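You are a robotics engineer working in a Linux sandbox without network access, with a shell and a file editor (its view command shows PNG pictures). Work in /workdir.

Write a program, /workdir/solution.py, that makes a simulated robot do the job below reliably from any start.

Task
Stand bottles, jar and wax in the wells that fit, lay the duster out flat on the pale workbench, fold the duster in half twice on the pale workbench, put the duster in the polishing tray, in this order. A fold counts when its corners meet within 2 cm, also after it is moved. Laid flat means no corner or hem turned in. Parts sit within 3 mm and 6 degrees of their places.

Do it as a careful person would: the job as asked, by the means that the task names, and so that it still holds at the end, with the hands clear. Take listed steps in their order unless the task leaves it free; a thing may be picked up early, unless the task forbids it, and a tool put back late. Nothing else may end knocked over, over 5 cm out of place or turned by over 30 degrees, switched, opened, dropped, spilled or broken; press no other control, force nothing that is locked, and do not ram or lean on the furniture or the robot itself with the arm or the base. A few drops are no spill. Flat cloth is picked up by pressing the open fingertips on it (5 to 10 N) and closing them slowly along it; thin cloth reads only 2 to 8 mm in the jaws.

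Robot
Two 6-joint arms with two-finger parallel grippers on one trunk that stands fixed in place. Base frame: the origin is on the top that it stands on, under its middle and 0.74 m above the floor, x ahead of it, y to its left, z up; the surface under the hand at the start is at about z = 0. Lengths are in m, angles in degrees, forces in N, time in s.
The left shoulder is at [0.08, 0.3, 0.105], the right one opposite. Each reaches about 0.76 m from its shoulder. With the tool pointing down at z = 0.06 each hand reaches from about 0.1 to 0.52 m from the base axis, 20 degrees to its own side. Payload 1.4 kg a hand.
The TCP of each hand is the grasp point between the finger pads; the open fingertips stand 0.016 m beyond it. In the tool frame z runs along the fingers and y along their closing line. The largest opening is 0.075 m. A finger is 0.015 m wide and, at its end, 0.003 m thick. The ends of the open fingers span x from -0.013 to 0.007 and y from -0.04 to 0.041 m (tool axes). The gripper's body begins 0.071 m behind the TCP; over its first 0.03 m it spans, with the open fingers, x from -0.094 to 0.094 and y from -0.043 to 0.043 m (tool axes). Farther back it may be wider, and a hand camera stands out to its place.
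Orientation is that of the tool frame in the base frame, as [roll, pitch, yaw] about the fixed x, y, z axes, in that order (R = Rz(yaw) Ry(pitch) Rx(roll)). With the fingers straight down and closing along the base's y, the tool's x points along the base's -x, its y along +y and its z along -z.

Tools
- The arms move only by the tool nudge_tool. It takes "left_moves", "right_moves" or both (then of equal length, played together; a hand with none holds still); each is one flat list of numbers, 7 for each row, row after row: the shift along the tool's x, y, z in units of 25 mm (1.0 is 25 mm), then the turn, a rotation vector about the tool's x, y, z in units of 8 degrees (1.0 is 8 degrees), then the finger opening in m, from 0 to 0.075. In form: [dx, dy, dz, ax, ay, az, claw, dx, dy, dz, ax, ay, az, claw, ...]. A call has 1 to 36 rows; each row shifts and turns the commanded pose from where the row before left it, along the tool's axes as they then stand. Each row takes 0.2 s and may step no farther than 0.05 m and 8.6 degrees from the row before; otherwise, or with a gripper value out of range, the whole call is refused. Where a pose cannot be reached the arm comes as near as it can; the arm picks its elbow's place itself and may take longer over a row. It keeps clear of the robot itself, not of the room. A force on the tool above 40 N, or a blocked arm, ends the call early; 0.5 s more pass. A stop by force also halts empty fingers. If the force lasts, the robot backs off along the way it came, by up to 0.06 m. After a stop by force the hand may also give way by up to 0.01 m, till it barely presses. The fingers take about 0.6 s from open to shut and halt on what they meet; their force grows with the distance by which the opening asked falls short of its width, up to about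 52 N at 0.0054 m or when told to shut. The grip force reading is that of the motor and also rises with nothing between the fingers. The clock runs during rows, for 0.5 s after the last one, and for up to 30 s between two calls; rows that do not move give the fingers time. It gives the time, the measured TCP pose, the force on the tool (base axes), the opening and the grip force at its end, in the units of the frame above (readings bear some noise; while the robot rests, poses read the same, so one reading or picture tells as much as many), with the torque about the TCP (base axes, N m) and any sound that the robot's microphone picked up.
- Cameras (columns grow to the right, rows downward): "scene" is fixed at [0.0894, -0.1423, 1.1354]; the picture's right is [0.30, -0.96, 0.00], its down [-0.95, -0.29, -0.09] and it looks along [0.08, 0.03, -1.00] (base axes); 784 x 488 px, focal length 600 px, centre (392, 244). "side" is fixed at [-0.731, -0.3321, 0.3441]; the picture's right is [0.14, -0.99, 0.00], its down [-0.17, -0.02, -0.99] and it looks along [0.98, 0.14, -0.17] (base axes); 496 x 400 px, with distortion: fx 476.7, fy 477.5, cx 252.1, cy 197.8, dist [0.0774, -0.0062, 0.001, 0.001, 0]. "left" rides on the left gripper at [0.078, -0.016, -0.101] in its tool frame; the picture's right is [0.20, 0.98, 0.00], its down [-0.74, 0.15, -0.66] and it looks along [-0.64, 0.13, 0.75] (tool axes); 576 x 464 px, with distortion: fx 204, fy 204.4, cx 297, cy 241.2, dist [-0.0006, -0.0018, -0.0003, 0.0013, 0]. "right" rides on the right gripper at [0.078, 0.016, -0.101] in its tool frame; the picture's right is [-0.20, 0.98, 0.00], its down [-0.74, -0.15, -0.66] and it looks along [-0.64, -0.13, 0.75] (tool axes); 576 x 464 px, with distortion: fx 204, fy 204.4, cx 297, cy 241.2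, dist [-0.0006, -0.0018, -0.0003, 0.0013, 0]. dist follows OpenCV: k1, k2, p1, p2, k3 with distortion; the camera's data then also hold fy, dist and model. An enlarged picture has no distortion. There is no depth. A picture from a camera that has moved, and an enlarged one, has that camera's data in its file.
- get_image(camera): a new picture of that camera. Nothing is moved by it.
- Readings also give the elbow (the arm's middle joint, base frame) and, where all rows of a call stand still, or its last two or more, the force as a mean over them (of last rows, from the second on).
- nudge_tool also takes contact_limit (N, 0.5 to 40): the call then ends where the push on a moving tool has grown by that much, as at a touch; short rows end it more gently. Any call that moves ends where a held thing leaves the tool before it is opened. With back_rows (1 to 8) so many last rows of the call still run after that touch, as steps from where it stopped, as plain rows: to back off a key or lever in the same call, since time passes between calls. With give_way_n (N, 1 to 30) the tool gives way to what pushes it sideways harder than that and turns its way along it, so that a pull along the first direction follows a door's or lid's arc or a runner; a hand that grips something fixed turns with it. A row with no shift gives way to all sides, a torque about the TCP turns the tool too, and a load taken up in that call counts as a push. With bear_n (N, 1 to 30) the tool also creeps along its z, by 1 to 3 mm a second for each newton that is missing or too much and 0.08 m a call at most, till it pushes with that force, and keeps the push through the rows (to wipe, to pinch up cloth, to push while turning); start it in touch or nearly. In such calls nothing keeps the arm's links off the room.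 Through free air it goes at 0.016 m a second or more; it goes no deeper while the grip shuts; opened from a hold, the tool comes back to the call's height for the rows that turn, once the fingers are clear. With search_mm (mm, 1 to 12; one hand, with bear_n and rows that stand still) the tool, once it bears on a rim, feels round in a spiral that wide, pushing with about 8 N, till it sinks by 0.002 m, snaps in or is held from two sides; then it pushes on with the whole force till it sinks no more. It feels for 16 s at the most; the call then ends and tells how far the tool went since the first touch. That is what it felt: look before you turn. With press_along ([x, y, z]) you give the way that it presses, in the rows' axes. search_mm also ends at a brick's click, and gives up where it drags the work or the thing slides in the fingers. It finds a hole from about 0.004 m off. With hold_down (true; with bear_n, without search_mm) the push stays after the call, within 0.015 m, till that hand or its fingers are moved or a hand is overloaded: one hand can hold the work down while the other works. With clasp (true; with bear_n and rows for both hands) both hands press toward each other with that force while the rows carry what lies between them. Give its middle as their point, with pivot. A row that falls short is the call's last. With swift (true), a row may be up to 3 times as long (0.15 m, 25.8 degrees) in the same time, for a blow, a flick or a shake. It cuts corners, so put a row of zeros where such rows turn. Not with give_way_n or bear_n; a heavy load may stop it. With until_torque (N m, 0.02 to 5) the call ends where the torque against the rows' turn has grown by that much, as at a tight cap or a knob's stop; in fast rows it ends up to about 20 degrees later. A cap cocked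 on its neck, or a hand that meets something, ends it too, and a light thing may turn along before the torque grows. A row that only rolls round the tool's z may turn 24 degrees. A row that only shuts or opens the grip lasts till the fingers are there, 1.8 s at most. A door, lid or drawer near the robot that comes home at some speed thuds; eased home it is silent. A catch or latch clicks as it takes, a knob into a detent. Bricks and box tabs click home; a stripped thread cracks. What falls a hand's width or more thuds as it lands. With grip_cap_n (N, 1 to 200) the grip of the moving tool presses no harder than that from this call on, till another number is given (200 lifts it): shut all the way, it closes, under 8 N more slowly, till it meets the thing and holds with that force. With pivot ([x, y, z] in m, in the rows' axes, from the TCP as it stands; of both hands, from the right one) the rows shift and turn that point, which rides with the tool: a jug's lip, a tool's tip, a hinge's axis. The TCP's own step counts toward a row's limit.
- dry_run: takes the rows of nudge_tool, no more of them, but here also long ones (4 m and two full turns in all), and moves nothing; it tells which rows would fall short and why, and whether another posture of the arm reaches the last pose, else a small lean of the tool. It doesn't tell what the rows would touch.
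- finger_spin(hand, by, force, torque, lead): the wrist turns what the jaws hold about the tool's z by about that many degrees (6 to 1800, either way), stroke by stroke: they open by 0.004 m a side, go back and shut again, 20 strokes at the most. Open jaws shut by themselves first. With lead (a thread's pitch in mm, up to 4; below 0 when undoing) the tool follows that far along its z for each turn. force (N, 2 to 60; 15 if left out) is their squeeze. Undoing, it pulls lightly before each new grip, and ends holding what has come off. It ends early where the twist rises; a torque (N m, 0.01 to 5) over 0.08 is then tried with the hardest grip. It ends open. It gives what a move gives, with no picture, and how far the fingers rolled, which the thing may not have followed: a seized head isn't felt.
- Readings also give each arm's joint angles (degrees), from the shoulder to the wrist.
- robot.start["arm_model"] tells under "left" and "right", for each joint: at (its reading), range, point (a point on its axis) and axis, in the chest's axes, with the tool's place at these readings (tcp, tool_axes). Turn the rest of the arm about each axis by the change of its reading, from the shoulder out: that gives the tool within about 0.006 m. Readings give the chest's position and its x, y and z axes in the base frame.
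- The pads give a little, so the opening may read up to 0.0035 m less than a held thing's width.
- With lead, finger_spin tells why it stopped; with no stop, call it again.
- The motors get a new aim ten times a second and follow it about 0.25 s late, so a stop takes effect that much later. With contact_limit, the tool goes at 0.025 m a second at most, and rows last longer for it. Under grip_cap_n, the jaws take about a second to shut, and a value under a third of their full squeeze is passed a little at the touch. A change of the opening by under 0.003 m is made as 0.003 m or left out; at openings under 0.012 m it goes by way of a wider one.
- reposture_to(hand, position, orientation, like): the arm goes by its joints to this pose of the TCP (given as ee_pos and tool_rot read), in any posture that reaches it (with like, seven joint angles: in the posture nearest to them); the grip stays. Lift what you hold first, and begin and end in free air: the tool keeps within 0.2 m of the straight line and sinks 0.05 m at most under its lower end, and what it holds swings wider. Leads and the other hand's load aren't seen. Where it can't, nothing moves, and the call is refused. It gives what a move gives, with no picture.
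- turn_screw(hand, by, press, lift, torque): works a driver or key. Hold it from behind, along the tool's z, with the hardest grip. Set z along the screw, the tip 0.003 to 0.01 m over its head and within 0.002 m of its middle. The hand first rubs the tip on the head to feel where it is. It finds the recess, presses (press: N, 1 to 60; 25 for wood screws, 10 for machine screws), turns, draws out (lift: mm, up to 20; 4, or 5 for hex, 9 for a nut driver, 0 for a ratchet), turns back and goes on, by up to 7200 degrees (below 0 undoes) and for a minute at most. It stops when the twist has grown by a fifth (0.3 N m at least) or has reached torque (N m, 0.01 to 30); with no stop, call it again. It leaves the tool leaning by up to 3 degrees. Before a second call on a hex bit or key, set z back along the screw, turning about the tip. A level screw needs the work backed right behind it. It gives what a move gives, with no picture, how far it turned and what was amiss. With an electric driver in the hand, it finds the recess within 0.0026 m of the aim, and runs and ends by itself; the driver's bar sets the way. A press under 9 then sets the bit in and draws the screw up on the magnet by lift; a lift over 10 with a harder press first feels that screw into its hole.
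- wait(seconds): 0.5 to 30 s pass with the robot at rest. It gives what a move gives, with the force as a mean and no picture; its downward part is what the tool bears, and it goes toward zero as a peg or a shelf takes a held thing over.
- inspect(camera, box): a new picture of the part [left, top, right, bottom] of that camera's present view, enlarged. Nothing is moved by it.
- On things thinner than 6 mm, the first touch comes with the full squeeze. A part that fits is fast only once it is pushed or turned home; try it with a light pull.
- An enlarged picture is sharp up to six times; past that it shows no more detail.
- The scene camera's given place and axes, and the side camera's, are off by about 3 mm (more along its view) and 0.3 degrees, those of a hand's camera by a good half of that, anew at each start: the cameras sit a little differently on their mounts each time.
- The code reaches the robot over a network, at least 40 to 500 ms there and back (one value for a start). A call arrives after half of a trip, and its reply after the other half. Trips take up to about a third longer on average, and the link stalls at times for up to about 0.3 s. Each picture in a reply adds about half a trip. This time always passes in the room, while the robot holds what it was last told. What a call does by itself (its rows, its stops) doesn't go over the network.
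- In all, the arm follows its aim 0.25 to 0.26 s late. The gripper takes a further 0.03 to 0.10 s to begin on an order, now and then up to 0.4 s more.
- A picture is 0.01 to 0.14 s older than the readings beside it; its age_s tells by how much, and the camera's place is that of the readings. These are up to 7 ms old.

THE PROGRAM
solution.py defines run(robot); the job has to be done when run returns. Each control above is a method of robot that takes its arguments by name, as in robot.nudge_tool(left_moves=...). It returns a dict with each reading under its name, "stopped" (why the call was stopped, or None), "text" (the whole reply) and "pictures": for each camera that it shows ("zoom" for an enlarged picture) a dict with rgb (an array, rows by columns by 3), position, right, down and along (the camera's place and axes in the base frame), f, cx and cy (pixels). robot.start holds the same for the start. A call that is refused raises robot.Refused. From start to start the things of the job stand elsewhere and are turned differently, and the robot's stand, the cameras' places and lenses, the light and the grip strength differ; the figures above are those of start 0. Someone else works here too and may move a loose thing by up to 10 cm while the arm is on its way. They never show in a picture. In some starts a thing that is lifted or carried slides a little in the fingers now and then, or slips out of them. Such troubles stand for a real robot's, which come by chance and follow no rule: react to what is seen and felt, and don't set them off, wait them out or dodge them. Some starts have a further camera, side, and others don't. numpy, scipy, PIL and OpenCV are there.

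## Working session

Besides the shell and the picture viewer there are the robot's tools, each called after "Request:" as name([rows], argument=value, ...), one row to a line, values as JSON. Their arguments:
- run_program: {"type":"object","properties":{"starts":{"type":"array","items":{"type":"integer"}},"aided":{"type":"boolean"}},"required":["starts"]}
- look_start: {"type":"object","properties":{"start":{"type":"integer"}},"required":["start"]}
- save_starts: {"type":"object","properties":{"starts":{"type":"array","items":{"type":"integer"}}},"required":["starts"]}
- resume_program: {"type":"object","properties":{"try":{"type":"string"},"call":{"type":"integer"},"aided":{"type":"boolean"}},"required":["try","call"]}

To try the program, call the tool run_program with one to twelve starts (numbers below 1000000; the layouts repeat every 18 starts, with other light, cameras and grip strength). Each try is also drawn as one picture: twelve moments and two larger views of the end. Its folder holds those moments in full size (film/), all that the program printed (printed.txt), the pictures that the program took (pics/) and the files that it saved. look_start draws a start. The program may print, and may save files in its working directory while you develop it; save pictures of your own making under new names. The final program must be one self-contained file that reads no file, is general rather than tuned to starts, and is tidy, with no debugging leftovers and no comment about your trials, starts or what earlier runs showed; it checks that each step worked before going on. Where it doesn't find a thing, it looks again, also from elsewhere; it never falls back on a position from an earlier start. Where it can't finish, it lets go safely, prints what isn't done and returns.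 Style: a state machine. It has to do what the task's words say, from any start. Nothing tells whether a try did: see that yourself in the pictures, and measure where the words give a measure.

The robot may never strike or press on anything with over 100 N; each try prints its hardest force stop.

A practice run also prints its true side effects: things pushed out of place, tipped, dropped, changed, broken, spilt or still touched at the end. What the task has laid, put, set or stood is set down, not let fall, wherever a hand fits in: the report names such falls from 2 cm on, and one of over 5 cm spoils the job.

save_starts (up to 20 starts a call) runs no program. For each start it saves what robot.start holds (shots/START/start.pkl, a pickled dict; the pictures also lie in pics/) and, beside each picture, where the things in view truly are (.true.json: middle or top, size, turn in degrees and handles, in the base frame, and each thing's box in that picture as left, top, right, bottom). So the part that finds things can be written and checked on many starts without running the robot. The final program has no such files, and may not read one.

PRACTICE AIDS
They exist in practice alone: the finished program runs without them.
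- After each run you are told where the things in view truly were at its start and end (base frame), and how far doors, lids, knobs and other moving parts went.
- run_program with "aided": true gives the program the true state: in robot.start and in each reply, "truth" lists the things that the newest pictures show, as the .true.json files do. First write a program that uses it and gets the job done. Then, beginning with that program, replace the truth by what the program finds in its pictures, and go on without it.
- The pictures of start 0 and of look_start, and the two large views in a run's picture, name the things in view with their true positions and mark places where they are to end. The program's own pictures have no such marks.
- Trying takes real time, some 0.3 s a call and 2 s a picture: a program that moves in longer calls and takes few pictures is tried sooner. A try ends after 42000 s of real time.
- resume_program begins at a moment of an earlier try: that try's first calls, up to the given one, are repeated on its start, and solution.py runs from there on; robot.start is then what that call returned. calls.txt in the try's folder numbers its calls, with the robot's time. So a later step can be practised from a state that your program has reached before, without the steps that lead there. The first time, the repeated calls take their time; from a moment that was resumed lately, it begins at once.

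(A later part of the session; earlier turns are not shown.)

```bash
cd /workdir; cat parts/30_tray.py parts/40_room.py
```

```text
# ------------------------------------------------------ the tray and its things

FLOOR, RACK_TOP, RIM_TOP, RACK_FRONT = 0.006, 0.0203, 0.028, 0.08
TRAY_HALF, TRAY_INNER = np.array([0.12, 0.16]), np.array([0.1132, 0.1532])
FREE_FLOOR = np.array([0.0, -0.036])
TINT_SPREAD = np.array([0.3, 0.12, 0.16])


class Container:
    """A round container, its well in the tray's axes, and the coloured rings by which it is known.

    A ring is (height, inner radius, outer radius, tints against the tray's floor); the first is the top.
    """

    def __init__(self, name, well_x, well_radius, radius, grip_height, rings):
        self.name, self.well, self.well_radius = name, vec(well_x, 0.116), well_radius
        self.radius, self.grip_height, self.rings = radius, grip_height, rings
        self.height, self.foot = rings[0][0], None

    def find(self, cam, layers, tray):
        """Look for the container in and round the tray; tells whether it was seen."""
        grid = Grid(tray.middle - 0.33, tray.middle + 0.33, 0.0015)
        away = np.hypot(*(np.indices((45, 45)) - 22)) * grid.cell
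        score = np.exp(-tray.gap(grid.places()) / 0.15)
        for height, inner, outer, tint in self.rings:
            pixels = project(cam, np.dstack([grid.places(), np.full(grid.shape, FLOOR + height)]))
            alike = np.exp(-0.5 * (((sample(layers, pixels) - tint) / TINT_SPREAD) ** 2).sum(-1)) * in_picture(cam, pixels)
            within, around = (cv2.filter2D(alike, -1, ring / ring.sum()) for ring in
                              ((away >= inner) & (away <= outer), abs(away - outer - 0.005) < 0.002))
            score = score * (np.sqrt(abs(within)) if inner else np.maximum(within - around, 0))
        if score.max() < 0.12:
            return False
        place = grid.place(np.unravel_index(score.argmax(), score.shape))
        level = FLOOR if tray.gap(place) == 0 else 0.0
        top = on_level(vec(place, FLOOR + self.height), cam["position"], level + self.height)
        self.foot = vec(self.fit_top(cam, layers, top)[0], level)
        return True

    def fit_top(self, cam, layers, top):
        """The middle of the circle at which the top's colour ends, and the share of it that shows clearly."""
        rays = np.array([vec(toward(angle), 0) for angle in range(0, 360, 10)])
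        radius, offsets = self.rings[0][2], np.arange(-0.004, 0.0041, 0.0004)
        for _ in range(2):
            own = np.median(sample(layers, project(cam, top + 0.5 * radius * rays)), 0)
            seen = sample(layers, project(cam, top + (radius + offsets)[:, None] * rays[:, None]))
            place, size = strongest_steps(np.minimum(np.linalg.norm(seen - own, axis=-1), 0.5), offsets)
            fit = least_squares(lambda x: rays[:, :2] @ x[:2] + x[2] - 1000 * place, np.zeros(3), loss="cauchy", f_scale=0.4)
            top = top + vec(fit.x[:2], 0) / 1000
        return top[:2], float(((abs(fit.fun) < 1) & (size > 0.04)).mean())


def make_containers():
    return [Container("shellac bottle", -0.085, 0.020, 0.0195, 0.052,
                      [(0.095, 0, 0.0095, (-0.45, -0.22, -0.33)), (0.068, 0.012, 0.018, (-0.89, 0.27, -0.11))]),
            Container("pumice jar", 0.030, 0.025, 0.0245, 0.041, [(0.055, 0, 0.0245, (-0.2, -0.46, -0.7))]),
            Container("wax stick", 0.089, 0.0165, 0.016, 0.052, [(0.075, 0, 0.016, (0.22, -0.01, 0.4))]),
            Container("oil bottle", -0.030, 0.013, 0.0125, 0.046,
                      [(0.080, 0, 0.008, (0.47, -0.24, -0.28)), (0.056, 0.008, 0.012, (-0.6, -0.35, 0.08))])]


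def tints(rgb, blur):
    """Log brightness, redness and yellowness, which the light changes only by a constant."""
    r, g, b = np.moveaxis(np.log(cv2.GaussianBlur(rgb.astype(np.float32), (0, 0), blur) + 4), -1, 0)
    return g, r - g, g - b


def edge_layers(rgb, blur):
    """The two images in which the tray's edges are sought: brightness and warmth."""
    light, red, yellow = tints(rgb, blur)
    return np.dstack([np.exp(light) / 100, 3 * red + 1.5 * yellow])


class Edges:
    """Points on a model's outlines, with normals, the layer that shows them and their sense."""

    def __init__(self):
        self.parts = []

    def add(self, points, normals, layer, sense, visible=True):
        count = len(points)
        rest = [np.broadcast_to(v, count) for v in (layer, sense, visible)]
        self.parts.append((points, np.broadcast_to(normals, points.shape), *rest))

    def arrays(self):
        return [np.concatenate(column) for column in zip(*self.parts)]


def on_level(points, eye, z):
    """Where the sight lines through the points cross the level z."""
    return points + (eye - points) * ((z - points[..., 2]) / (eye[2] - points[..., 2]))[..., None]


def hidden_by(points, eye, foot, radius, height):
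    """Which points an upright cylinder hides from the eye."""
    low, run = points[:, :2], (on_level(points, eye, foot[2] + height) - points)[:, :2]
    t = np.clip(((foot[:2] - low) * run).sum(1) / ((run ** 2).sum(1) + 1e-12), 0, 1)
    return np.linalg.norm(low + t[:, None] * run - foot[:2], axis=1) < radius


class Tray:
    """The tray's place, the outline of cloth in it, and the model of its edges, which also serves to locate cameras."""

    def __init__(self, containers):
        self.containers = containers
        self.middle, self.yaw = None, 0.0
        self.cloth = np.ones((1, 2))

    def to_base(self, local):
        return np.asarray(local) @ rot_z(self.yaw).T + vec(self.middle, 0)

    def to_local(self, points):
        return (np.asarray(points) - vec(self.middle, 0)) @ rot_z(self.yaw)

    def put(self, place):
        """Note a new place (x, y, yaw); what stands in the tray goes along."""
        things = [(t, self.to_local(t.foot)) for t in self.containers if t.foot is not None]
        self.middle, self.yaw = place[:2], place[2]
        for thing, local in things:
            thing.foot = self.to_base(local)

    def outline(self, grow=0.0, z=0.0):
        return self.to_base([vec((TRAY_HALF + grow) * s, z) for s in ((1, 1), (-1, 1), (-1, -1), (1, -1))])

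    def well(self, thing):
        return self.to_base(vec(thing.well, FLOOR))

    def seated(self, thing):
        return dist(thing.foot, self.well(thing)) < 0.003

    def gap(self, places):
        """Level distance of places from the tray's outside."""
        local = (np.asarray(places)[..., :2] - self.middle) @ rot_z(self.yaw)[:2, :2]
        return np.linalg.norm(np.maximum(abs(local) - TRAY_HALF, 0), axis=-1)

    def find_containers(self, cam):
        """Note where the containers stand; gives those that the picture does not show."""
        layers = np.dstack(tints(cam["rgb"], 0.6))
        floor = sample(layers, project(cam, self.to_base(patch((-0.108, -0.148), (0.108, 0.075), 25) + FLOOR * UP)))
        layers -= np.median(floor[floor[:, 2] < np.percentile(floor[:, 2], 15) + 0.15], 0)
        return [thing for thing in self.containers if not thing.find(cam, layers, self)]

    def edges(self, eye):
        """The edges that show from the eye: points, normals, layers and senses, in the base frame."""
        eye_local, model = self.to_local(eye), Edges()
        ring = np.array([vec(toward(a), 0) for a in range(0, 360, 10)])

        def over_rim(points):
            return (abs(on_level(points, eye_local, RIM_TOP)[:, :2]) < TRAY_INNER - 0.003).all(1)

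        def straight(axis, at, z, ends, count):
            points = np.column_stack([np.full(count, at), np.linspace(*ends, count), np.full(count, z)])
            return points[:, [1, 0, 2]] if axis else points

        for thing in self.containers:
            top, bottom = (vec(thing.well, z) + thing.well_radius * ring for z in (RACK_TOP, FLOOR))
            past = [np.linalg.norm(on_level(p, eye_local, z)[:, :2] - thing.well, axis=1) - thing.well_radius
                    for p, z in ((top, FLOOR), (bottom, RACK_TOP))]
            model.add(top, ring, 0, np.sign(past[0]), (abs(past[0]) > 0.003) & over_rim(top))
            model.add(bottom, ring, 0, -1, (past[1] < -0.003) & over_rim(bottom))
        front = straight(1, RACK_FRONT, RACK_TOP if eye_local[1] > RACK_FRONT else FLOOR, (-0.1, 0.1), 30)
        model.add(front, [0, -1, 0], 0, 1, over_rim(front))
        for axis, sign in itertools.product((0, 1), (-1, 1)):
            normal, out = sign * np.eye(3)[axis], sign * eye_local[axis]
            if (axis, sign) != (1, -1):
                ends, count = ((-0.1, 0.1), 30) if axis else ((0.09, 0.143), 10)
                z = RACK_TOP if out < TRAY_INNER[axis] else 0.026
                model.add(straight(axis, sign * TRAY_INNER[axis], z, ends, count), normal, 0, 1)
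            span = TRAY_HALF[1 - axis] - 0.015
            z = 0.0236 if out < TRAY_HALF[axis] else 0.005
            model.add(straight(axis, sign * (TRAY_HALF[axis] + 0.0004), z, (-span, span), 32), normal, 1, -1)
        points, normals, layers, senses, visible = model.arrays()
        points, normals = self.to_base(points), normals @ rot_z(self.yaw).T
        for thing in self.containers:
            if thing.foot is not None:
                visible = visible & ~hidden_by(points, eye, thing.foot, thing.radius + 0.005, thing.height + 0.003)
        return points[visible], normals[visible], layers[visible], senses[visible]

    def find(self, cam, yaws=range(0, 360, 3)):
        """Search a whole scene picture for a warm rectangle with a dark rack at one end."""
        grid = Grid([-0.05, -0.55], [0.75, 0.55], 0.004)
        rgb, seen = grid.picture(cam, 0.015)
        light, red, yellow = tints(rgb, 0.8)
        wood = seen & (yellow > np.percentile(yellow[seen], 45))
        warm = np.clip((red - np.median(red[wood])) / 0.1, -0.3, 1) * seen
        rack = np.clip((np.median(light[wood]) - light) / 0.5, 0, 1) * np.clip(warm, 0, 1)
        cells = (np.moveaxis(np.indices((113, 113)), 0, -1) - 56) * grid.cell
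        rough = []
        for yaw in yaws:
            local = cells @ rot_z(yaw)[:2, :2]
            inside = (abs(local) < TRAY_HALF).all(-1)
            around = (abs(local) < TRAY_HALF + 0.025).all(-1) & ~inside
            end = inside & (local[..., 1] > RACK_FRONT)
            score = sum(cv2.filter2D(layer.astype(np.float32), -1, (a / a.sum() - b / b.sum()).astype(np.float32))
                        for layer, a, b in ((warm, inside, around), (rack, end, inside & ~end)))
            rough.append((score.max(), grid.place(np.unravel_index(score.argmax(), score.shape)), yaw))
        fits = []
        while rough:
            _, middle, yaw = max(rough, key=lambda r: r[0])
            rough = [r for r in rough if abs(wrap(r[2] - yaw)) > 25]
            for rack_hidden in (0, 0.02, 0.04, 0.06):
                self.put(vec(middle + rack_hidden * toward(yaw + 90), yaw))
                fits.append((self.fit(cam, doubt=14), self.middle, self.yaw))
        agreement, *place = max(fits, key=lambda f: f[0])
        self.put(vec(*place))
        return agreement

    def fit(self, cam, blocked=None, doubt=9):
        """Refine a place that is off by up to doubt mm; gives how well the picture agrees."""
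        pixel = cam["f"] / dist(cam["position"], vec(self.middle, 0)) / 1000
        for reach in (doubt, 9, 5, 3, 1.5, 1):
            found = EdgeMatch(cam, self.edges(cam["position"]), max(reach * pixel, 2), blocked)
            if found.count < 40:
                return 0.0
            pivot = vec(self.middle, 0)
            fit = least_squares(lambda x: found.misfit(nudged(cam, vec(x[:2], 0, 0, 0, x[2]), pivot)), np.zeros(3),
                                loss="cauchy", f_scale=max(0.5, reach * pixel / 5))
            self.put(vec(self.middle - fit.x[:2] / 1000, self.yaw - fit.x[2]))
        return self.agreement(cam, blocked, pixel)

    def agreement(self, cam, blocked, pixel):
        """The share of edges that show where they should, along the worse of the tray's axes; 0 if the rack doesn't."""
        light = tints(cam["rgb"], 1)[0]
        rack, floor = (np.median(sample(light, project(cam, self.to_base(
            [vec(x, y, z) for x in np.linspace(-0.1, 0.1, 21) for y in ys]))))
            for ys, z in (((0.087, 0.147), RACK_TOP), ((-0.087, -0.145), FLOOR)))
        edges = self.edges(cam["position"])
        lengthwise = abs(edges[1] @ rot_z(self.yaw))[:, 0] > 0.7
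        matches = [EdgeMatch(cam, [part[group] for part in edges], max(4 * pixel, 2), blocked) for group in (lengthwise, ~lengthwise)]
        return min(match.agreement(cam, max(1.0, 2 * pixel), 0.15) for match in matches) * (floor - rack > 0.12)

    def locate_camera(self, cam, pivot, spread, search):
        """Where a hand camera truly was, from the tray's edges: camera, covariance and agreement."""
        blocked = finger_mask(cam["rgb"])
        results = []
        for change in self.likely_turns(cam, pivot, blocked) if search else [np.zeros(6)]:
            for reach in (8, 5, 3, 2):
                now = nudged(cam, change, pivot)
                found = EdgeMatch(now, self.edges(now["position"]), reach, blocked)
                if found.count < 25:
                    break
                fit = least_squares(lambda x: vec(found.misfit(nudged(cam, x, pivot)), 0.4 * x / spread), change,
                                    loss="cauchy", f_scale=max(0.4, reach / 5))
                change = fit.x
            else:
                now = nudged(cam, change, pivot)
                at_camera = np.eye(6)
                at_camera[:3, 3:] = np.radians(1000) * np.cross(np.eye(3), now["position"] - pivot).T
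                covariance = at_camera @ np.linalg.inv(fit.jac.T @ fit.jac) @ at_camera.T * 0.5
                results.append((now, covariance, found.agreement(now, 0.8)))
        return max(results, key=lambda r: r[2], default=(cam, None, 0.0))

    def likely_turns(self, cam, pivot, blocked):
        """The few turns of a camera that bring the model's edges nearest to the picture's."""
        points, normals, layers, senses = self.edges(cam["position"])
        across = image_normals(cam, points, normals)
        steps = np.arange(-7.5, 7.6, 1.5)
        changes = np.array([vec(0, 0, 0, turn) for turn in itertools.product(steps, repeat=3)])
        pixels = np.array([project(nudged(cam, x, pivot), points) for x in changes])
        image = edge_layers(cam["rgb"], 2.5)
        jump = (sample(image, pixels + 3 * across) - sample(image, pixels - 3 * across))[:, np.arange(len(points)), layers]
        usable = in_picture(cam, pixels, 3) & (sample(blocked, pixels) == 0)
        chosen = []
        for k in np.argsort(-(np.clip(jump * senses, -0.3, 0.3) * usable).sum(1)):
            if all(abs(changes[k] - other).max() > 2 for other in chosen):
                chosen.append(changes[k])
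                if len(chosen) == 4:
                    break
        return chosen


def finger_mask(rgb):
    """The dark grey gripper in the lower part of a hand picture."""
    smooth = cv2.GaussianBlur(rgb.astype(np.float32), (0, 0), 1.5)
    most, least = smooth.max(2), smooth.min(2)
    mask = (most - least < 0.22 * most + 3) & (most < 110)
    mask[:int(0.41 * len(mask))] = False
    return cv2.dilate(mask.astype(np.uint8), np.ones((9, 9), np.uint8))


def image_normals(cam, points, normals):
    """Unit vectors in the picture across level edges, on the side of their normals."""
    pixels = project(cam, points)
    across = (project(cam, points + 1e-4 * np.cross(normals, UP)) - pixels)[:, ::-1] * [1, -1]
    across /= np.linalg.norm(across, axis=1, keepdims=True) + 1e-12
    return across * np.sign(((project(cam, points + 1e-4 * normals) - pixels) * across).sum(1))[:, None]


def strongest_steps(profiles, offsets):
    """Place and size of the steepest rise in each profile, favouring the middle."""
    slope, offsets = profiles[:, 2:] - profiles[:, :-2], offsets[1:-1]
    k = np.clip((slope * np.exp(-0.5 * (offsets / offsets[-1]) ** 2)).argmax(1), 1, len(offsets) - 2)
    before, peak, after = (slope[np.arange(len(k)), k + d] for d in (-1, 0, 1))
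    fine = 0.5 * (before - after) / np.minimum(before - 2 * peak + after, -1e-9)
    return offsets[k] + np.clip(fine, -1, 1) * (offsets[1] - offsets[0]), peak * (peak >= before) * (peak >= after)


class EdgeMatch:
    """A model's edge points paired with the edges found next to them in a picture."""

    def __init__(self, cam, edges, reach, blocked=None):
        pixels = project(cam, edges[0])
        usable = in_picture(cam, pixels, 3) & (True if blocked is None else sample(blocked, pixels) == 0)
        points, normals, layers, senses, pixels = (a[usable] for a in (*edges, pixels))
        across = image_normals(cam, points, normals)
        offsets = np.arange(-reach - 1, reach + 1.01, 0.5)
        profiles = sample(edge_layers(cam["rgb"], max(0.9, reach / 4)), pixels[:, None] + offsets[:, None] * across[:, None])
        place, size = strongest_steps(profiles[np.arange(len(points)), :, layers] * senses[:, None], offsets)
        good = size > 0.012
        self.total, self.count = len(points), good.sum()
        self.points, self.across, self.pixels = points[good], across[good], (pixels + place[:, None] * across)[good]
        self.weight = (np.minimum(size / 0.06, 1) * np.where(layers == 1, 0.5, 1))[good]

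    def distances(self, cam):
        return ((project(cam, self.points) - self.pixels) * self.across).sum(1)

    def misfit(self, cam):
        return self.distances(cam) * self.weight

    def agreement(self, cam, within, weight=0.0):
        return float(((abs(self.distances(cam)) < within) & (self.weight > weight)).sum() / max(self.total, 1))

# ------------------------------------------------------------------- the room

RAISED = [(-35, 75, 60), (-10, 70, 70), (-25, 105, 70), (-10, 35, 65), (20, 45, 70), (-30, 50, 60)]
BACK_LIMIT, FRONT_LIMIT, SIDE_LIMIT, CLUTTER_TOP, OVERHEAD = -0.17, 0.72, 0.43, 0.28, 0.9


def yellower_than_wood(rgb, bench):
    """How much yellower each cell is than the wood among the bench's cells: cloth is more so, grey things are less."""
    yellow, wood = tints(rgb, 0.7)[2], 0.3
    for window in (0.2, 0.1):
        wood = np.median(np.append(yellow[bench & (abs(yellow - wood) < window)], wood))
    return yellow - wood


def prism_gap(level_gap, z, top):
    return np.hypot(level_gap, np.maximum(z - top, 0))


def ball_gap(ours, theirs):
    return float((np.linalg.norm(ours[0][:, None] - theirs[0], axis=2) - ours[1][:, None] - theirs[1]).min())


class Room:
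    """What the arms must keep clear of, and the ways round it."""

    def __init__(self, rig, tray):
        self.rig, self.tray = rig, tray
        self.grid = Grid([-0.25, -1.0], [0.8, 1.0], 0.005)
        self.bare, self.overseen = np.zeros((2, *self.grid.shape), bool)
        self.clutter_gap = np.ones(self.grid.shape)
        self.front, self.open_side = FRONT_LIMIT, 0

    def survey(self, cam):
        """Note what a picture shows of the bench: its bare parts, its front edge and the clutter at its sides."""
        rgb, seen = self.grid.picture(cam)
        x, y = np.moveaxis(self.grid.places(), -1, 0)
        seen &= np.hypot(x - cam["position"][0], y - cam["position"][1]) < 2.2 * cam["position"][2]
        bench = seen & (self.bare if self.bare.any() else x < 0.45)
        if bench.sum() < 1000:
            return
        bare = ndimage.binary_opening(seen & (yellower_than_wood(rgb, bench) > -0.085), iterations=2)
        overhead = cam["position"][2] > OVERHEAD
        self.overseen |= seen & overhead
        self.bare |= bare & (overhead | ~self.overseen | (abs(y) > SIDE_LIMIT))
        shares = self.bare[:, abs(y[0]) < SIDE_LIMIT].mean(1)
        self.front = float(x[(x[:, 0] > 0.4) & (shares < 0.3) | (x[:, 0] > FRONT_LIMIT), 0][0]) - 0.012
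        clutter = ~self.bare & (abs(y) > SIDE_LIMIT + 0.07) & (x < self.front - 0.03)
        self.clutter_gap = ndimage.distance_transform_edt(~ndimage.binary_opening(clutter)) * self.grid.cell

    def clearance(self, arm, q, width=OPEN, touching=False, spare=None, others=True):
        """Least gap between an arm and its surroundings; touching fingers may be at bench or tray."""
        centres, radii = arm.spheres(q, width)
        x, y, z = centres.T
        low = np.minimum(z, prism_gap(self.tray.gap(centres), z, RIM_TOP))
        low[:4] += touching
        gaps = [low, x - BACK_LIMIT, FRONT_LIMIT - x, np.hypot(x, y) - 0.045,
                prism_gap(self.grid.read(self.clutter_gap, centres), z, CLUTTER_TOP)]
        gaps += [SIDE_LIMIT - side * y for side in (1, -1) if side != self.open_side]
        gaps += [prism_gap(np.maximum(np.hypot(x - t.foot[0], y - t.foot[1]) - t.radius, 0), z, t.foot[2] + t.height)
                 for t in self.tray.containers if t.foot is not None and t is not spare]
        for other in self.rig.arms:
            mount = prism_gap(np.maximum(np.hypot(x - other.axis[0], y - other.axis[1]) - 0.05, 0), z, 0.14)
            plate = np.linalg.norm(np.maximum(abs(centres[:, :2] - other.axis[:2]) - [0.04, 0.1], 0), axis=1)
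            gaps += [np.minimum(mount, prism_gap(plate, z, 0.02)) + (np.arange(len(z)) > 19)]
            if others and other is not arm:
                theirs, sizes = other.resting_spheres()
                gaps.append((np.linalg.norm(centres[:, None] - theirs, axis=2) - sizes).min(1) - 0.02)
        return float((np.min(gaps, 0) - radii).min())

    def route(self, arm, goal, margin):
        """A joint path to the goal that keeps its distance, by way of raised postures if need be."""
        if not arm.fell_short:
            arm.aim = arm.motor_pose()
        start = arm.motor_joints(arm.aim)
        margin = min(margin, *(self.clearance(arm, q, arm.width) - 0.004 for q in (start, goal)))
        leaving, arriving = ([vec(q[0], *posture, 0, q[5]) for posture in RAISED] for q in (start, goal))
        ahead = [vec(bearing, *posture, 0, 0) for bearing in (-20 * arm.side, 0) for posture in RAISED]
        ways = [[]] + [[q] for q in leaving + arriving + ahead] + [[a, b] for a in leaving for b in arriving]
        ways += [[a, b, c] for a, c in zip(leaving, arriving) for b in ahead]
        ways += [[arm.joints_for(*arm.raised(0.06)), *way] for way in ways[:25]]
        legs = {}

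        def leg(a, b):
            key = a.tobytes() + b.tobytes()
            if key not in legs:
                path = arm.sweep(a, b)
                legs[key] = path if all(self.clearance(arm, q, arm.width) >= margin for q in path) else None
            return legs[key]

        for stops in sorted(([start, *way, goal] for way in ways), key=lambda s: abs(np.diff(s, axis=0))[:, :5].sum()):
            if all(leg(a, b) for a, b in zip(stops, stops[1:])):
                return [q for a, b in zip(stops, stops[1:]) for q in leg(a, b)]
        return None

    def travel(self, arm, goal, width=None):
        self.make_way(arm, [goal])
        path = self.route(arm, goal, 0.02 if arm.calibrated else 0.04)
        if path is None:
            raise Setback(f"no free way for the {arm.name} arm")
        if arm.play(path, width):
            raise Setback(f"the {arm.name} arm met something on its way")

    def make_way(self, arm, path, gap=0.05):
        """Send the other arm off if it stands near a path of this one."""
        other = self.rig.other(arm)
        taken = [np.concatenate(part) for part in zip(*(arm.spheres(q, OPEN) for q in path))]
        if ball_gap(taken, other.resting_spheres()) < gap and not other.holding:
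            self.stand_aside(other, lambda q: max(gap + 0.03 - ball_gap(taken, other.spheres(q, OPEN)), 0))

    def hidden(self, arm, q, points):
        """Which points the arm hides from the scene camera."""
        centres, radii = arm.spheres(q, arm.width)
        eye = self.rig.scene["position"]
        rays = (points - eye) / np.linalg.norm(points - eye, axis=1, keepdims=True)
        return (np.linalg.norm(np.cross(rays[:, None], centres - eye), axis=2) < radii + 0.02).any(1)

    def clear_view(self, points):
        """Take the arms out of the scene camera's view of the points; one that is hemmed in waits for the other."""
        waiting = sorted(self.rig.arms, key=lambda arm: arm.tip()[2])
        for arm in waiting:
            if self.hidden(arm, arm.motor_joints(arm.aim), points).any() or arm.tip()[2] < 0.15:
                if not self.stand_aside(arm, lambda q: self.hidden(arm, q, points).mean()) and len(waiting) == 2:
                    self.make_way(arm, [arm.motor_joints()], 0.1)
                    waiting.append(arm)

    def stand_aside(self, arm, cost):
        """Raise an arm to the posture of least cost that it can get to; tells whether there was one."""
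        now = arm.motor_joints(arm.aim)
        spots = [vec(arm.side * bearing, *posture, 0, 0) for bearing in range(-50, 111, 10) for posture in RAISED]
        spots = [q for q in spots if self.clearance(arm, q) > 0.03 and arm.side * arm.true_pose(q)[0][1] > 0.12]
        for q in sorted(spots, key=lambda q: cost(q) + abs(q - now).sum() / 20000)[:15]:
            path = self.route(arm, q, 0.02 if arm.calibrated else 0.04)
            if abs(q - now).max() < 1 or (path and not arm.play(path)):
                return True
        return False

    def arm_mask(self, cam):
        """Where the arms show in a picture of the scene camera."""
        mask = np.zeros(cam["rgb"].shape[:2], np.uint8)
        for arm in self.rig.arms:
            centres, radii = arm.resting_spheres()
            sizes = cam["f"] * (radii + 0.012) / ((centres - cam["position"]) @ cam["along"])
            for pixel, size in zip(project(cam, centres), sizes):
                cv2.circle(mask, tuple(int(v) for v in pixel), int(size), 1, -1)
        return mask


# ---------------------------------------------------------------- calibration

def hand_camera_at(arm, q):
    """The hand camera as it would stand at joint angles q."""
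    p, R = arm.true_pose(q)
    return carried(arm.camera, R, p)


def hand_picture(rig, arm):
    arm.hold()
    return arm.true_camera(rig.picture(arm.name), arm.motor_joints())


def in_hand_view(cam, points):
    """Which points show in a hand picture beside and above the fingers."""
    pixels = project(cam, points)
    size = np.array(cam["rgb"].shape[1::-1])
    u, v = (pixels / size).T
    return in_picture(cam, pixels, 10) & ((v < 0.46) | ((abs(u - 0.5) > 0.27) & (v < 0.62)))


def look_at(room, arm, points):
    """A picture of the points by a hand camera, from where it sees most of them and steeply."""
    random, views = np.random.default_rng(0), []
    for q in random.uniform([-110, -40, 30, 0, -70, -100], [110, 50, 120, 78, 70, 100], (3000, 6)):
        cam = hand_camera_at(arm, q)
        steepness = unit(cam["position"] - points.mean(0))[2]
        views.append((in_hand_view(cam, points).mean() + 0.5 * steepness, q))
    for _, q in sorted(views, key=lambda view: -view[0]):
        if arm.true_pose(q)[0][2] > 0.15 and room.clearance(arm, q, others=False) > 0.04:
            room.make_way(arm, [q])
            if room.route(arm, q, 0.02):
                room.travel(arm, q, OPEN)
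                cam = hand_picture(room.rig, arm)
                room.survey(cam)
                return cam
    raise Setback(f"the {arm.name} hand has nowhere to look from")


def tray_views(room, arm, count):
    """Postures, as unlike each other as can be, from which the hand camera sees the tray well."""
    tray, random = room.tray, np.random.default_rng(0)
    wells = np.array([tray.well(thing) for thing in tray.containers])
    views = []
    for _ in range(6000):
        p = vec(random.uniform(0.1, 0.55), arm.side * random.uniform(-0.12, 0.38), random.uniform(0.11, 0.22))
        bearing = arm.bearing(p)
        R = leaning(bearing + random.uniform(-110, 110), random.uniform(0, 40), bearing + random.uniform(-50, 50))
        q = arm.joints_for(p, R)
        if slack(q) < 4:
            continue
        cam = hand_camera_at(arm, q)
        if (in_hand_view(cam, wells).sum() >= 3 and in_hand_view(cam, tray.outline()).sum() >= 2
                and dist(cam["position"], vec(tray.middle, 0)) < 0.42 and room.clearance(arm, q, others=False) > 0.045):
            views.append((dist(cam["position"], wells.mean(0)), q))
    views = [q for _, q in sorted(views, key=lambda v: v[0])[:max(len(views) // 2, 3 * count)]]
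    chosen = views[:1]
    while len(chosen) < min(count, len(views)):
        chosen.append(max(views, key=lambda q: min(dist(q, other) for other in chosen)))
    order = chosen[:1]
    while len(order) < len(chosen):
        order.append(min((q for q in chosen if not any(q is o for o in order)), key=lambda q: dist(q, order[-1])))
    return order


def sight_tray(room, arm):
    """Locate the hand camera by the tray, and learn from that."""
    cam, q = room.rig.picture(arm.name), arm.motor_joints()
    unsure = len(arm.sightings) < 3
    spread = vec([12] * 3, [3] * 3) if unsure else vec([5] * 3, [1.2] * 3)
    seen, covariance, agreement = room.tray.locate_camera(arm.true_camera(cam, q), arm.pose()[0] + 0.1 * UP,
                                                          spread, unsure)
    if agreement > 0.5:
        arm.learn(cam, q, seen, covariance)
        room.survey(seen)


def calibrate(room, arm):
    """Show the tray to the hand camera from several postures and fit the arm's errors."""
    arm.sightings, arm.errors = [], 0 * arm.errors
    for q in tray_views(room, arm, 9):
        room.make_way(arm, [q])
        if room.route(arm, q, 0.04):
            room.travel(arm, q, OPEN)
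            arm.hold()
            sight_tray(room, arm)
    misfit = abs(arm.misfit(arm.errors))[len(arm.errors):]
    if len(arm.sightings) < 5 or np.median(misfit) > 1.5:
        raise Setback(f"the {arm.name} arm could not be calibrated")
    arm.calibrated = True
```

```bash
cd /workdir; cat parts/50_slide.py parts/55_wells.py parts/90_job.py
```

```text
# ----------------------------------------------------------- sliding the tray

RIM_SPOTS = ([(vec(side * 0.1166, y), 90) for side in (-1, 1) for y in (-0.13, -0.09, -0.04, 0.0, 0.04)]
             + [(vec(x, -0.1566), 0) for x in (-0.08, 0.0, 0.08)])


def tray_from_above(room):
    """Measure the tray's place with the scene camera; gives the enlarged picture, or None."""
    rig, tray = room.rig, room.tray
    for again in (False, True):
        if again:
            believed = vec(tray.middle, tray.yaw)
            if tray.find(rig.picture("scene"), tray.yaw + np.arange(-51, 52, 3)) < 0.25:
                tray.put(believed)
                break
        points = tray.to_base(patch((-0.13, -0.17), (0.13, 0.17)))
        room.clear_view(points)
        view = rig.close_up("scene", rig.scene, np.vstack([tray.outline(0.02), tray.outline(0, 0.1)]))
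        blocked, believed = room.arm_mask(view), vec(tray.middle, tray.yaw)
        pixels = project(view, points)
        shown = in_picture(view, pixels) & (sample(blocked, pixels) == 0)
        if shown.mean() > 0.55 and tray.fit(view, blocked, 20) > (0.3 if again else 0.48):
            return view
        tray.put(believed)
    return None


def find_tray(room):
    """Measure the tray's place, from above or else with a hand camera; gives the picture."""
    view, tray = tray_from_above(room), room.tray
    if view is not None:
        return view
    for arm in sorted((a for a in room.rig.arms if a.calibrated), key=lambda a: -a.radius(tray.middle)):
        for q in tray_views(room, arm, 3):
            room.travel(arm, q, OPEN)
            view, believed = hand_picture(room.rig, arm), vec(tray.middle, tray.yaw)
            if tray.fit(view, finger_mask(view["rgb"]), 20) > 0.45:
                return view
            tray.put(believed)
    raise Setback("the tray is not to be seen")


def tray_course(tray, stops):
    """Places (x, y, yaw) of the tray, a small step apart, on its way through the stops."""
    course = [vec(tray.middle, tray.yaw)]
    for stop in stops:
        start = course[-1]
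        move = vec(stop[:2] - start[:2], wrap(stop[2] - start[2]))
        count = int(max(1, np.linalg.norm(move[:2]) / 0.012, abs(move[2]) / 3))
        course += [start + move * k / count for k in range(1, count + 1)]
    return course


def free_course(tray, goal):
    """The most direct course to the goal on which the tray clears the robot's feet."""
    feet = np.array([vec(0.1, side * y) for side in (1, -1) for y in np.linspace(0.2, 0.4, 9)]
                    + [0.05 * toward(angle) for angle in range(-90, 91, 30)])

    def gap(place):
        return np.linalg.norm(np.maximum(abs((feet - place[:2]) @ rot_z(place[2])[:2, :2]) - TRAY_HALF, 0), axis=1).min()

    out, back = (vec(max(place[0], 0.29), np.clip(place[1], -0.08, 0.08)) for place in (tray.middle, goal))
    for stops in ([], [vec(out, tray.yaw)], [vec(back, goal[2])], [vec(out, tray.yaw), vec(back, goal[2])]):
        course = tray_course(tray, [*stops, goal])
        straight_at_sides = all(abs(place[1]) < 0.2 or abs(wrap(place[2] - 90, 180)) < 10 for place in course[3:])
        if straight_at_sides and min(map(gap, course)) > min(gap(course[0]), gap(goal), 0.02) - 0.004:
            break
    return course


def rim_pose(place, spot, yaw, lean):
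    R = rot_z(place[2]) @ leaning(yaw, lean, yaw)
    return vec(place[:2], 0) + rot_z(place[2]) @ vec(spot, 0.012) - R @ FINGERTIP, R


def best_rim_grip(room, course):
    """The arm and the poses with which one grip on the rim takes the tray farthest along its course."""
    tray, best = room.tray, (0, None, [])
    for arm, (spot, along), flip, lean in itertools.product(room.rig.arms, RIM_SPOTS, (0, 180), (0, -15, 15, -30, 30)):
        poses, least = [], 90
        cramped = max(0.03 - np.linalg.norm(tray.cloth - spot, axis=1).min(), 0)
        for place in course:
            pose = rim_pose(place, spot, along + flip, lean)
            q = arm.joints_for(*pose)
            if min(slack(q), slack(arm.joints_for(pose[0] + 0.045 * UP, pose[1]))) < 3:
                break
            tray.put(place)
            if room.clearance(arm, q, 0.024, touching=True, others=False) < 0.006:
                break
            poses.append(pose)
            least = min(least, slack(q))
        score = len(poses) * (1 - 30 * cramped) + (min(least, 20) - abs(lean) / 3) / 40
        if len(poses) > 1 and score > best[0]:
            best = score, arm, poses
    tray.put(course[0])
    return best[1:]


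def slide_tray(room, goal, within=0.012):
    """Slide the tray by its rim to a place (x, y, yaw), turning it where there is room to."""
    rig, tray = room.rig, room.tray
    for _ in range(8):
        if dist(tray.middle, goal[:2]) < within and abs(wrap(goal[2] - tray.yaw)) < 300 * within:
            return
        course = free_course(tray, goal)
        arm, poses = best_rim_grip(room, course)
        if arm is None:
            raise Setback("no grip on the tray's rim is within reach")
        p, R = poses[0]
        room.make_way(arm, [arm.joints_for(*pose) for pose in poses[::4]])
        room.travel(arm, arm.joints_for(p + 0.045 * UP, R), 0.024)
        arm.settle(p + 0.03 * UP, R)
        if not arm.follow([(p, R)], step=0.01, contact_limit=15):
            arm.hold(0.0)
            if 0.003 < arm.reading("width") < 0.01:
                if not arm.follow(poses[1:], step=0.015):
                    arm.settle(*poses[-1])
                tray.put(course[np.argmin([dist(pose[0], arm.pose()[0]) for pose in poses])])
        arm.hold(0.024)
        arm.shift(0.04 * UP)
        find_tray(room)
    raise Setback("the tray did not get to its place")


# ------------------------------------------------------ standing the containers

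LOW_CARRY, HIGH_CARRY, GRIP_FORCE = 0.028, 0.115, 20


def find_containers(room):
    """Measure the places of the tray and the containers, looking wider and from elsewhere if need be."""
    rig, tray = room.rig, room.tray
    missing = set(tray.find_containers(find_tray(room)))
    if missing:
        around = patch(tray.middle - 0.25, tray.middle + 0.25)
        room.clear_view(around)
        missing &= set(tray.find_containers(rig.close_up("scene", rig.scene, around)))
    for arm in rig.arms:
        if missing and arm.calibrated:
            missing &= set(tray.find_containers(look_at(room, arm, tray.outline(0.05))))
    if missing:
        raise Setback("not seen standing: " + ", ".join(thing.name for thing in missing))


class Errand:
    """The way on which one hand takes a container to its well: stops of the container's foot, and the hand's yaws."""

    def __init__(self, room, arm, thing, lean):
        self.room, self.arm, self.thing, self.lean = room, arm, thing, lean
        self.wide, self.loose = 2 * thing.radius + 0.018, 2 * thing.radius + 0.008
        self.clear = (thing.height - thing.grip_height + 0.034) * UP
        self.stops, self.yaws = [], (0, 0)

    def pose(self, foot, yaw):
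        return foot + self.thing.grip_height * UP, attitude(yaw, self.lean)

    def ease(self, foot, yaw, width):
        """How freely the arm stands in a pose, from 1 down; it cannot below 0."""
        q = self.arm.joints_for(*self.pose(foot, yaw))
        if slack(q) < 3:
            return -1.0
        gap = self.room.clearance(self.arm, q, width, touching=True, spare=self.thing, others=False)
        return min((slack(q) - 3) / 10, (gap - 0.002) / 0.015, 1.0)

    def yaws_at(self, foot, width):
        """The yaws with which the hand can go down round the container at a place, each with its ease."""
        bearing = self.arm.bearing(foot)
        eases = [(min(self.ease(foot + k * self.clear, yaw, width) for k in (0, 0.5, 1)), yaw)
                 for yaw in bearing + np.arange(-105, 106, 7.5)]
        return sorted(((ease - abs(yaw - bearing) / 500, yaw) for ease, yaw in eases if ease > 0), reverse=True)

    def course(self):
        """Foot places and yaws, a short way apart, from stop to stop."""
        feet = [a + (b - a) * t for a, b in zip(self.stops, self.stops[1:])
                for t in np.linspace(0, 1, 2 + int(dist(a, b) / 0.015))[1:]]
        return list(zip(feet, np.linspace(*self.yaws, len(feet))))

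    def free(self):
        """Whether hand and container pass all else on their course."""
        tray, thing = self.room.tray, self.thing
        others = [t for t in tray.containers if t is not thing]
        course = self.course()
        return (all(foot[2] > t.foot[2] + t.height + 0.01 or dist(foot[:2], t.foot[:2]) > t.radius + thing.radius + 0.012
                    for foot, _ in course for t in others)
                and all(self.ease(foot, yaw, 2 * thing.radius) > 0 for foot, yaw in course))

    def plan(self, height):
        """Choose stops and yaws for carrying at a height; gives the ease of the way, or None."""
        tray, thing = self.room.tray, self.thing
        start, goal = thing.foot, tray.well(thing)
        level = max(FLOOR + height, RIM_TOP + 0.014 if tray.gap(start) > 0 else 0)
        takes, puts = self.yaws_at(start, self.wide), self.yaws_at(goal, self.loose)
        pairs = sorted(itertools.product(takes[:8], puts[:8]), key=lambda p: abs(p[0][1] - p[1][1]) / 300 - p[0][0] - p[1][0])
        detours = [[]] + [[place] for place in tray.to_base(patch((-0.08, -0.05), (0.08, 0.05), 3))]
        for (take, put), detour in itertools.product(pairs[:12:3], detours):
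            self.stops, self.yaws = [vec(place[:2], level) for place in (start, *detour, goal)], (take[1], put[1])
            if self.free():
                return min(take[0], put[0])
        return None

    def take(self):
        arm, thing = self.arm, self.thing
        p, R = self.pose(thing.foot, self.yaws[0])
        self.room.make_way(arm, [arm.joints_for(*self.pose(foot + z, yaw)) for foot, yaw in self.course() for z in (0, self.clear)])
        self.room.travel(arm, arm.joints_for(p + self.clear, R), self.wide)
        arm.settle(p + self.clear, R)
        cam = hand_picture(self.room.rig, arm)
        place, shown = thing.fit_top(cam, np.dstack(tints(cam["rgb"], 0.6)), thing.foot + thing.height * UP)
        if shown < 0.35 or dist(place, thing.foot[:2]) > 0.005:
            raise Setback(f"the {thing.name} is not where it was")
        if arm.follow([(p, R)], step=0.015, contact_limit=10):
            raise Setback(f"the fingers met something at the {thing.name}")
        arm.settle(p, R)
        arm.hold(0.0, 3, grip_cap_n=GRIP_FORCE)
        self.check_grip()

    def check_grip(self):
        self.arm.holding = abs(self.arm.reading("width") + 0.0015 - 2 * self.thing.radius) < 0.005
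        if not self.arm.holding:
            raise Setback(f"the {self.thing.name} is not in the fingers")

    def carry(self, course):
        stopped = self.arm.follow([self.pose(*stop) for stop in course], step=0.02)
        self.check_grip()
        if stopped:
            raise Setback(f"the {self.thing.name} met something")

    def insert(self):
        """Lower the container into its well, feeling for it if it bears on the rim; tells whether it went in."""
        arm, well = self.arm, self.room.tray.well(self.thing)
        p, R = self.pose(well, self.yaws[1])
        down = (R.T @ -UP).tolist()
        arm.settle(p + 0.021 * UP, R)
        arm.follow([(p + 0.003 * UP, R)], step=0.005, contact_limit=8)
        for options in ({}, {"search_mm": 5}, {"search_mm": 8}):
            arm.hold(rows=5, bear_n=5, press_along=down, **options)
            if arm.pose()[0][2] < p[2] + 0.005:
                return True
        return False

    def let_go(self):
        self.arm.hold(self.loose, 2, grip_cap_n=200)
        self.arm.holding = False
        self.room.rig.rise([self.arm], self.clear[2])

    def run(self):
        """Take the container to its well; if it does not go in, stand it where it was."""
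        arm, thing = self.arm, self.thing
        course = [(self.stops[0], self.yaws[0])] + self.course()
        try:
            self.take()
            self.carry(course)
            if not self.insert():
                self.carry(course[::-1])
                raise Setback(f"the {thing.name} did not go into its well")
        finally:
            if arm.holding and arm.pose()[0][2] > FLOOR + thing.grip_height + 0.005:
                arm.shift((thing.grip_height - arm.pose()[0][2]) * UP, step=0.005, contact_limit=8)
            self.let_go()


def next_errand(room):
    """The errand for a container that is not yet in its well: low and upright if any can be."""
    waiting = [thing for thing in room.tray.containers if not room.tray.seated(thing)]
    for height, thing in itertools.product((LOW_CARRY, HIGH_CARRY), waiting):
        options = []
        for lean, arm in itertools.product((0, 12, -12, 24, 36), room.rig.arms):
            errand = Errand(room, arm, thing, lean)
            ease = errand.plan(height)
            if ease is not None:
                options.append((ease - abs(lean) / 60, errand))
                if ease > 0.6:
                    break
        if options:
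            return max(options, key=lambda option: option[0])[1]
    raise Setback("no container can be taken to its well")
# ------------------------------------------------------------ the state machine

class Job:
    """The states of the job; each does one step, checks what it finds, and names the state that follows."""

    def __init__(self, robot):
        self.rig, self.tray = Rig(robot), Tray(make_containers())
        self.room = Room(self.rig, self.tray)
        self.hands = Hands(self.room)
        self.spreader = self.folder = self.home = None

    def look(self):
        ys = sorted(y * self.room.open_side for y in (-0.17, 0.3))
        return see_duster(self.room, (0.1, ys[0]), (min(self.room.front, 0.56), ys[1]))

    def survey(self):
        rig, room, tray = self.rig, self.room, self.tray
        scene = rig.picture("scene")
        room.survey(scene)
        if tray.find(scene) < 0.3:
            room.clear_view(patch((0.1, -0.25), (0.55, 0.25)))
            raise Setback("the tray is not to be seen")
        tray.find_containers(scene)
        find_containers(room)
        return "calibrate"

    def calibrate(self):
        for arm in self.rig.arms:
            if not arm.calibrated:
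                find_tray(self.room)
                calibrate(self.room, arm)
        return "stand_containers"

    def stand_containers(self):
        find_containers(self.room)
        if all(map(self.tray.seated, self.tray.containers)):
            return "park_tray"
        next_errand(self.room).run()
        return "stand_containers"

    def park_tray(self):
        room, tray = self.room, self.tray
        if self.home is None:
            self.home = vec(tray.middle, tray.yaw)
            room.open_side = 1 if search_duster(room).middle[1] > 0 else -1
            self.spreader, self.folder = Spreader(self.hands), Folder(self.hands)
        find_tray(room)
        slide_tray(room, vec(0.28, -0.295 * room.open_side, tray.yaw + wrap(90 - tray.yaw, 180)))
        return "fetch_duster"

    def fetch_duster(self):
        rim = search_duster(self.room).rim
        if abs(rim[:, 1].mean() - self.spreader.centre_y) > 0.17:
            self.spreader.toss(see_duster(self.room, rim.min(0) - 0.02, rim.max(0) + 0.02, level=0.015))
        return "spread_duster"

    def spread_duster(self):
        outline = self.look()
        if abs(outline.rim[:, 1].mean() - self.spreader.centre_y) > 0.22:
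            return "fetch_duster"
        if is_flat(outline):
            return "fold_once"
        self.spreader.step(outline)
        return "spread_duster"

    def fold_once(self):
        outline = self.look()
        if not is_flat(outline):
            return "spread_duster"
        self.folder.fold_sheet(outline)
        return "fold_again"

    def fold_again(self):
        outline = self.look()
        if not is_strip(outline):
            return "spread_duster"
        self.folder.fold_strip(outline)
        return "bring_tray"

    def bring_tray(self):
        outline = self.look()
        if not is_packet(outline):
            return "park_tray"
        sheet = Sheet(outline)
        if (abs(self.folder.misplacement(sheet)) > (0.03, 0.04)).any():
            self.folder.push_packet(sheet)
            return "bring_tray"
        find_tray(self.room)
        slide_tray(self.room, self.folder.loading_place(sheet)[0], 0.008)
        return "stow_duster"

    def stow_duster(self):
        outline = self.look()
        if not is_packet(outline) or self.tray.gap(outline.rim).min() == 0:
            return "return_tray"
        if dist(self.folder.loading_place(Sheet(outline))[0][:2], self.tray.middle) > 0.02:
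            return "bring_tray"
        self.folder.draw_into_tray(outline)
        return "return_tray"

    def return_tray(self):
        room, tray = self.room, self.tray
        find_containers(room)
        outline = see_duster(room, tray.outline().min(0)[:2], tray.outline().max(0)[:2], level=FLOOR + 0.004)
        tray.cloth = tray.to_local(np.column_stack([outline.rim, 0 * outline.rim[:, 0]]))[:, :2]
        if not is_packet(outline) or (abs(tray.cloth) > TRAY_INNER + 0.002).any():
            return "park_tray"
        if dist(tray.middle, self.home[:2]) > 0.02 or abs(wrap(tray.yaw - self.home[2])) > 6:
            slide_tray(room, self.home, 0.015)
            return "return_tray"
        return "done" if all(map(tray.seated, tray.containers)) else "stand_containers"

    def let_go(self):
        """Bring what the hands hold down to the bench, open them, and raise them."""
        rig, held = self.rig, self.hands.holders()
        if held and max(arm.tip()[2] for arm in held) > 0.05:
            middle = np.mean([arm.tip()[:2] for arm in held], 0)
            way = np.clip(middle, (0.2, -0.1), (0.33, 0.1)) - middle
            with contextlib.suppress(Setback):
                self.hands.carry(held, [[vec(arm.tip()[:2] + way, 0.04, *arm.attitude) for arm in held]])
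            with contextlib.suppress(Setback):
                rig.rise(held, 0.04 - min(arm.tip()[2] for arm in held), contact_limit=15)
        low = [arm for arm in rig.arms if arm in held or arm.tip()[2] < 0.04]
        if low:
            with contextlib.suppress(Setback):
                self.hands.let_go(low)


# For each state: how often it may be entered, and what is not done if the job ends there.
STATES = {"survey": (3, "nothing is done"),
          "calibrate": (4, "nothing is done"),
          "stand_containers": (16, "the containers are not all in their wells"),
          "park_tray": (8, "the duster is not laid flat, folded or put away"),
          "fetch_duster": (12, "the duster is not laid flat, folded or put away"),
          "spread_duster": (40, "the duster is not laid flat, folded or put away"),
          "fold_once": (8, "the duster is not folded or put away"),
          "fold_again": (8, "the duster is not folded twice or put away"),
          "bring_tray": (14, "the duster is not in the tray"),
          "stow_duster": (6, "the duster is not in the tray"),
          "return_tray": (10, "the tray is not back in its place")}


def run(robot):
    job, state, entered = Job(robot), "survey", dict.fromkeys(STATES, 0)
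    while state != "done":
        entered[state] += 1
        if entered[state] > STATES[state][0]:
            print("Not finished:", STATES[state][1])
            return
        try:
            state = getattr(job, state)()
        except (Setback, robot.Refused) as trouble:
            print(f"{state}: {trouble}")
            job.let_go()
```

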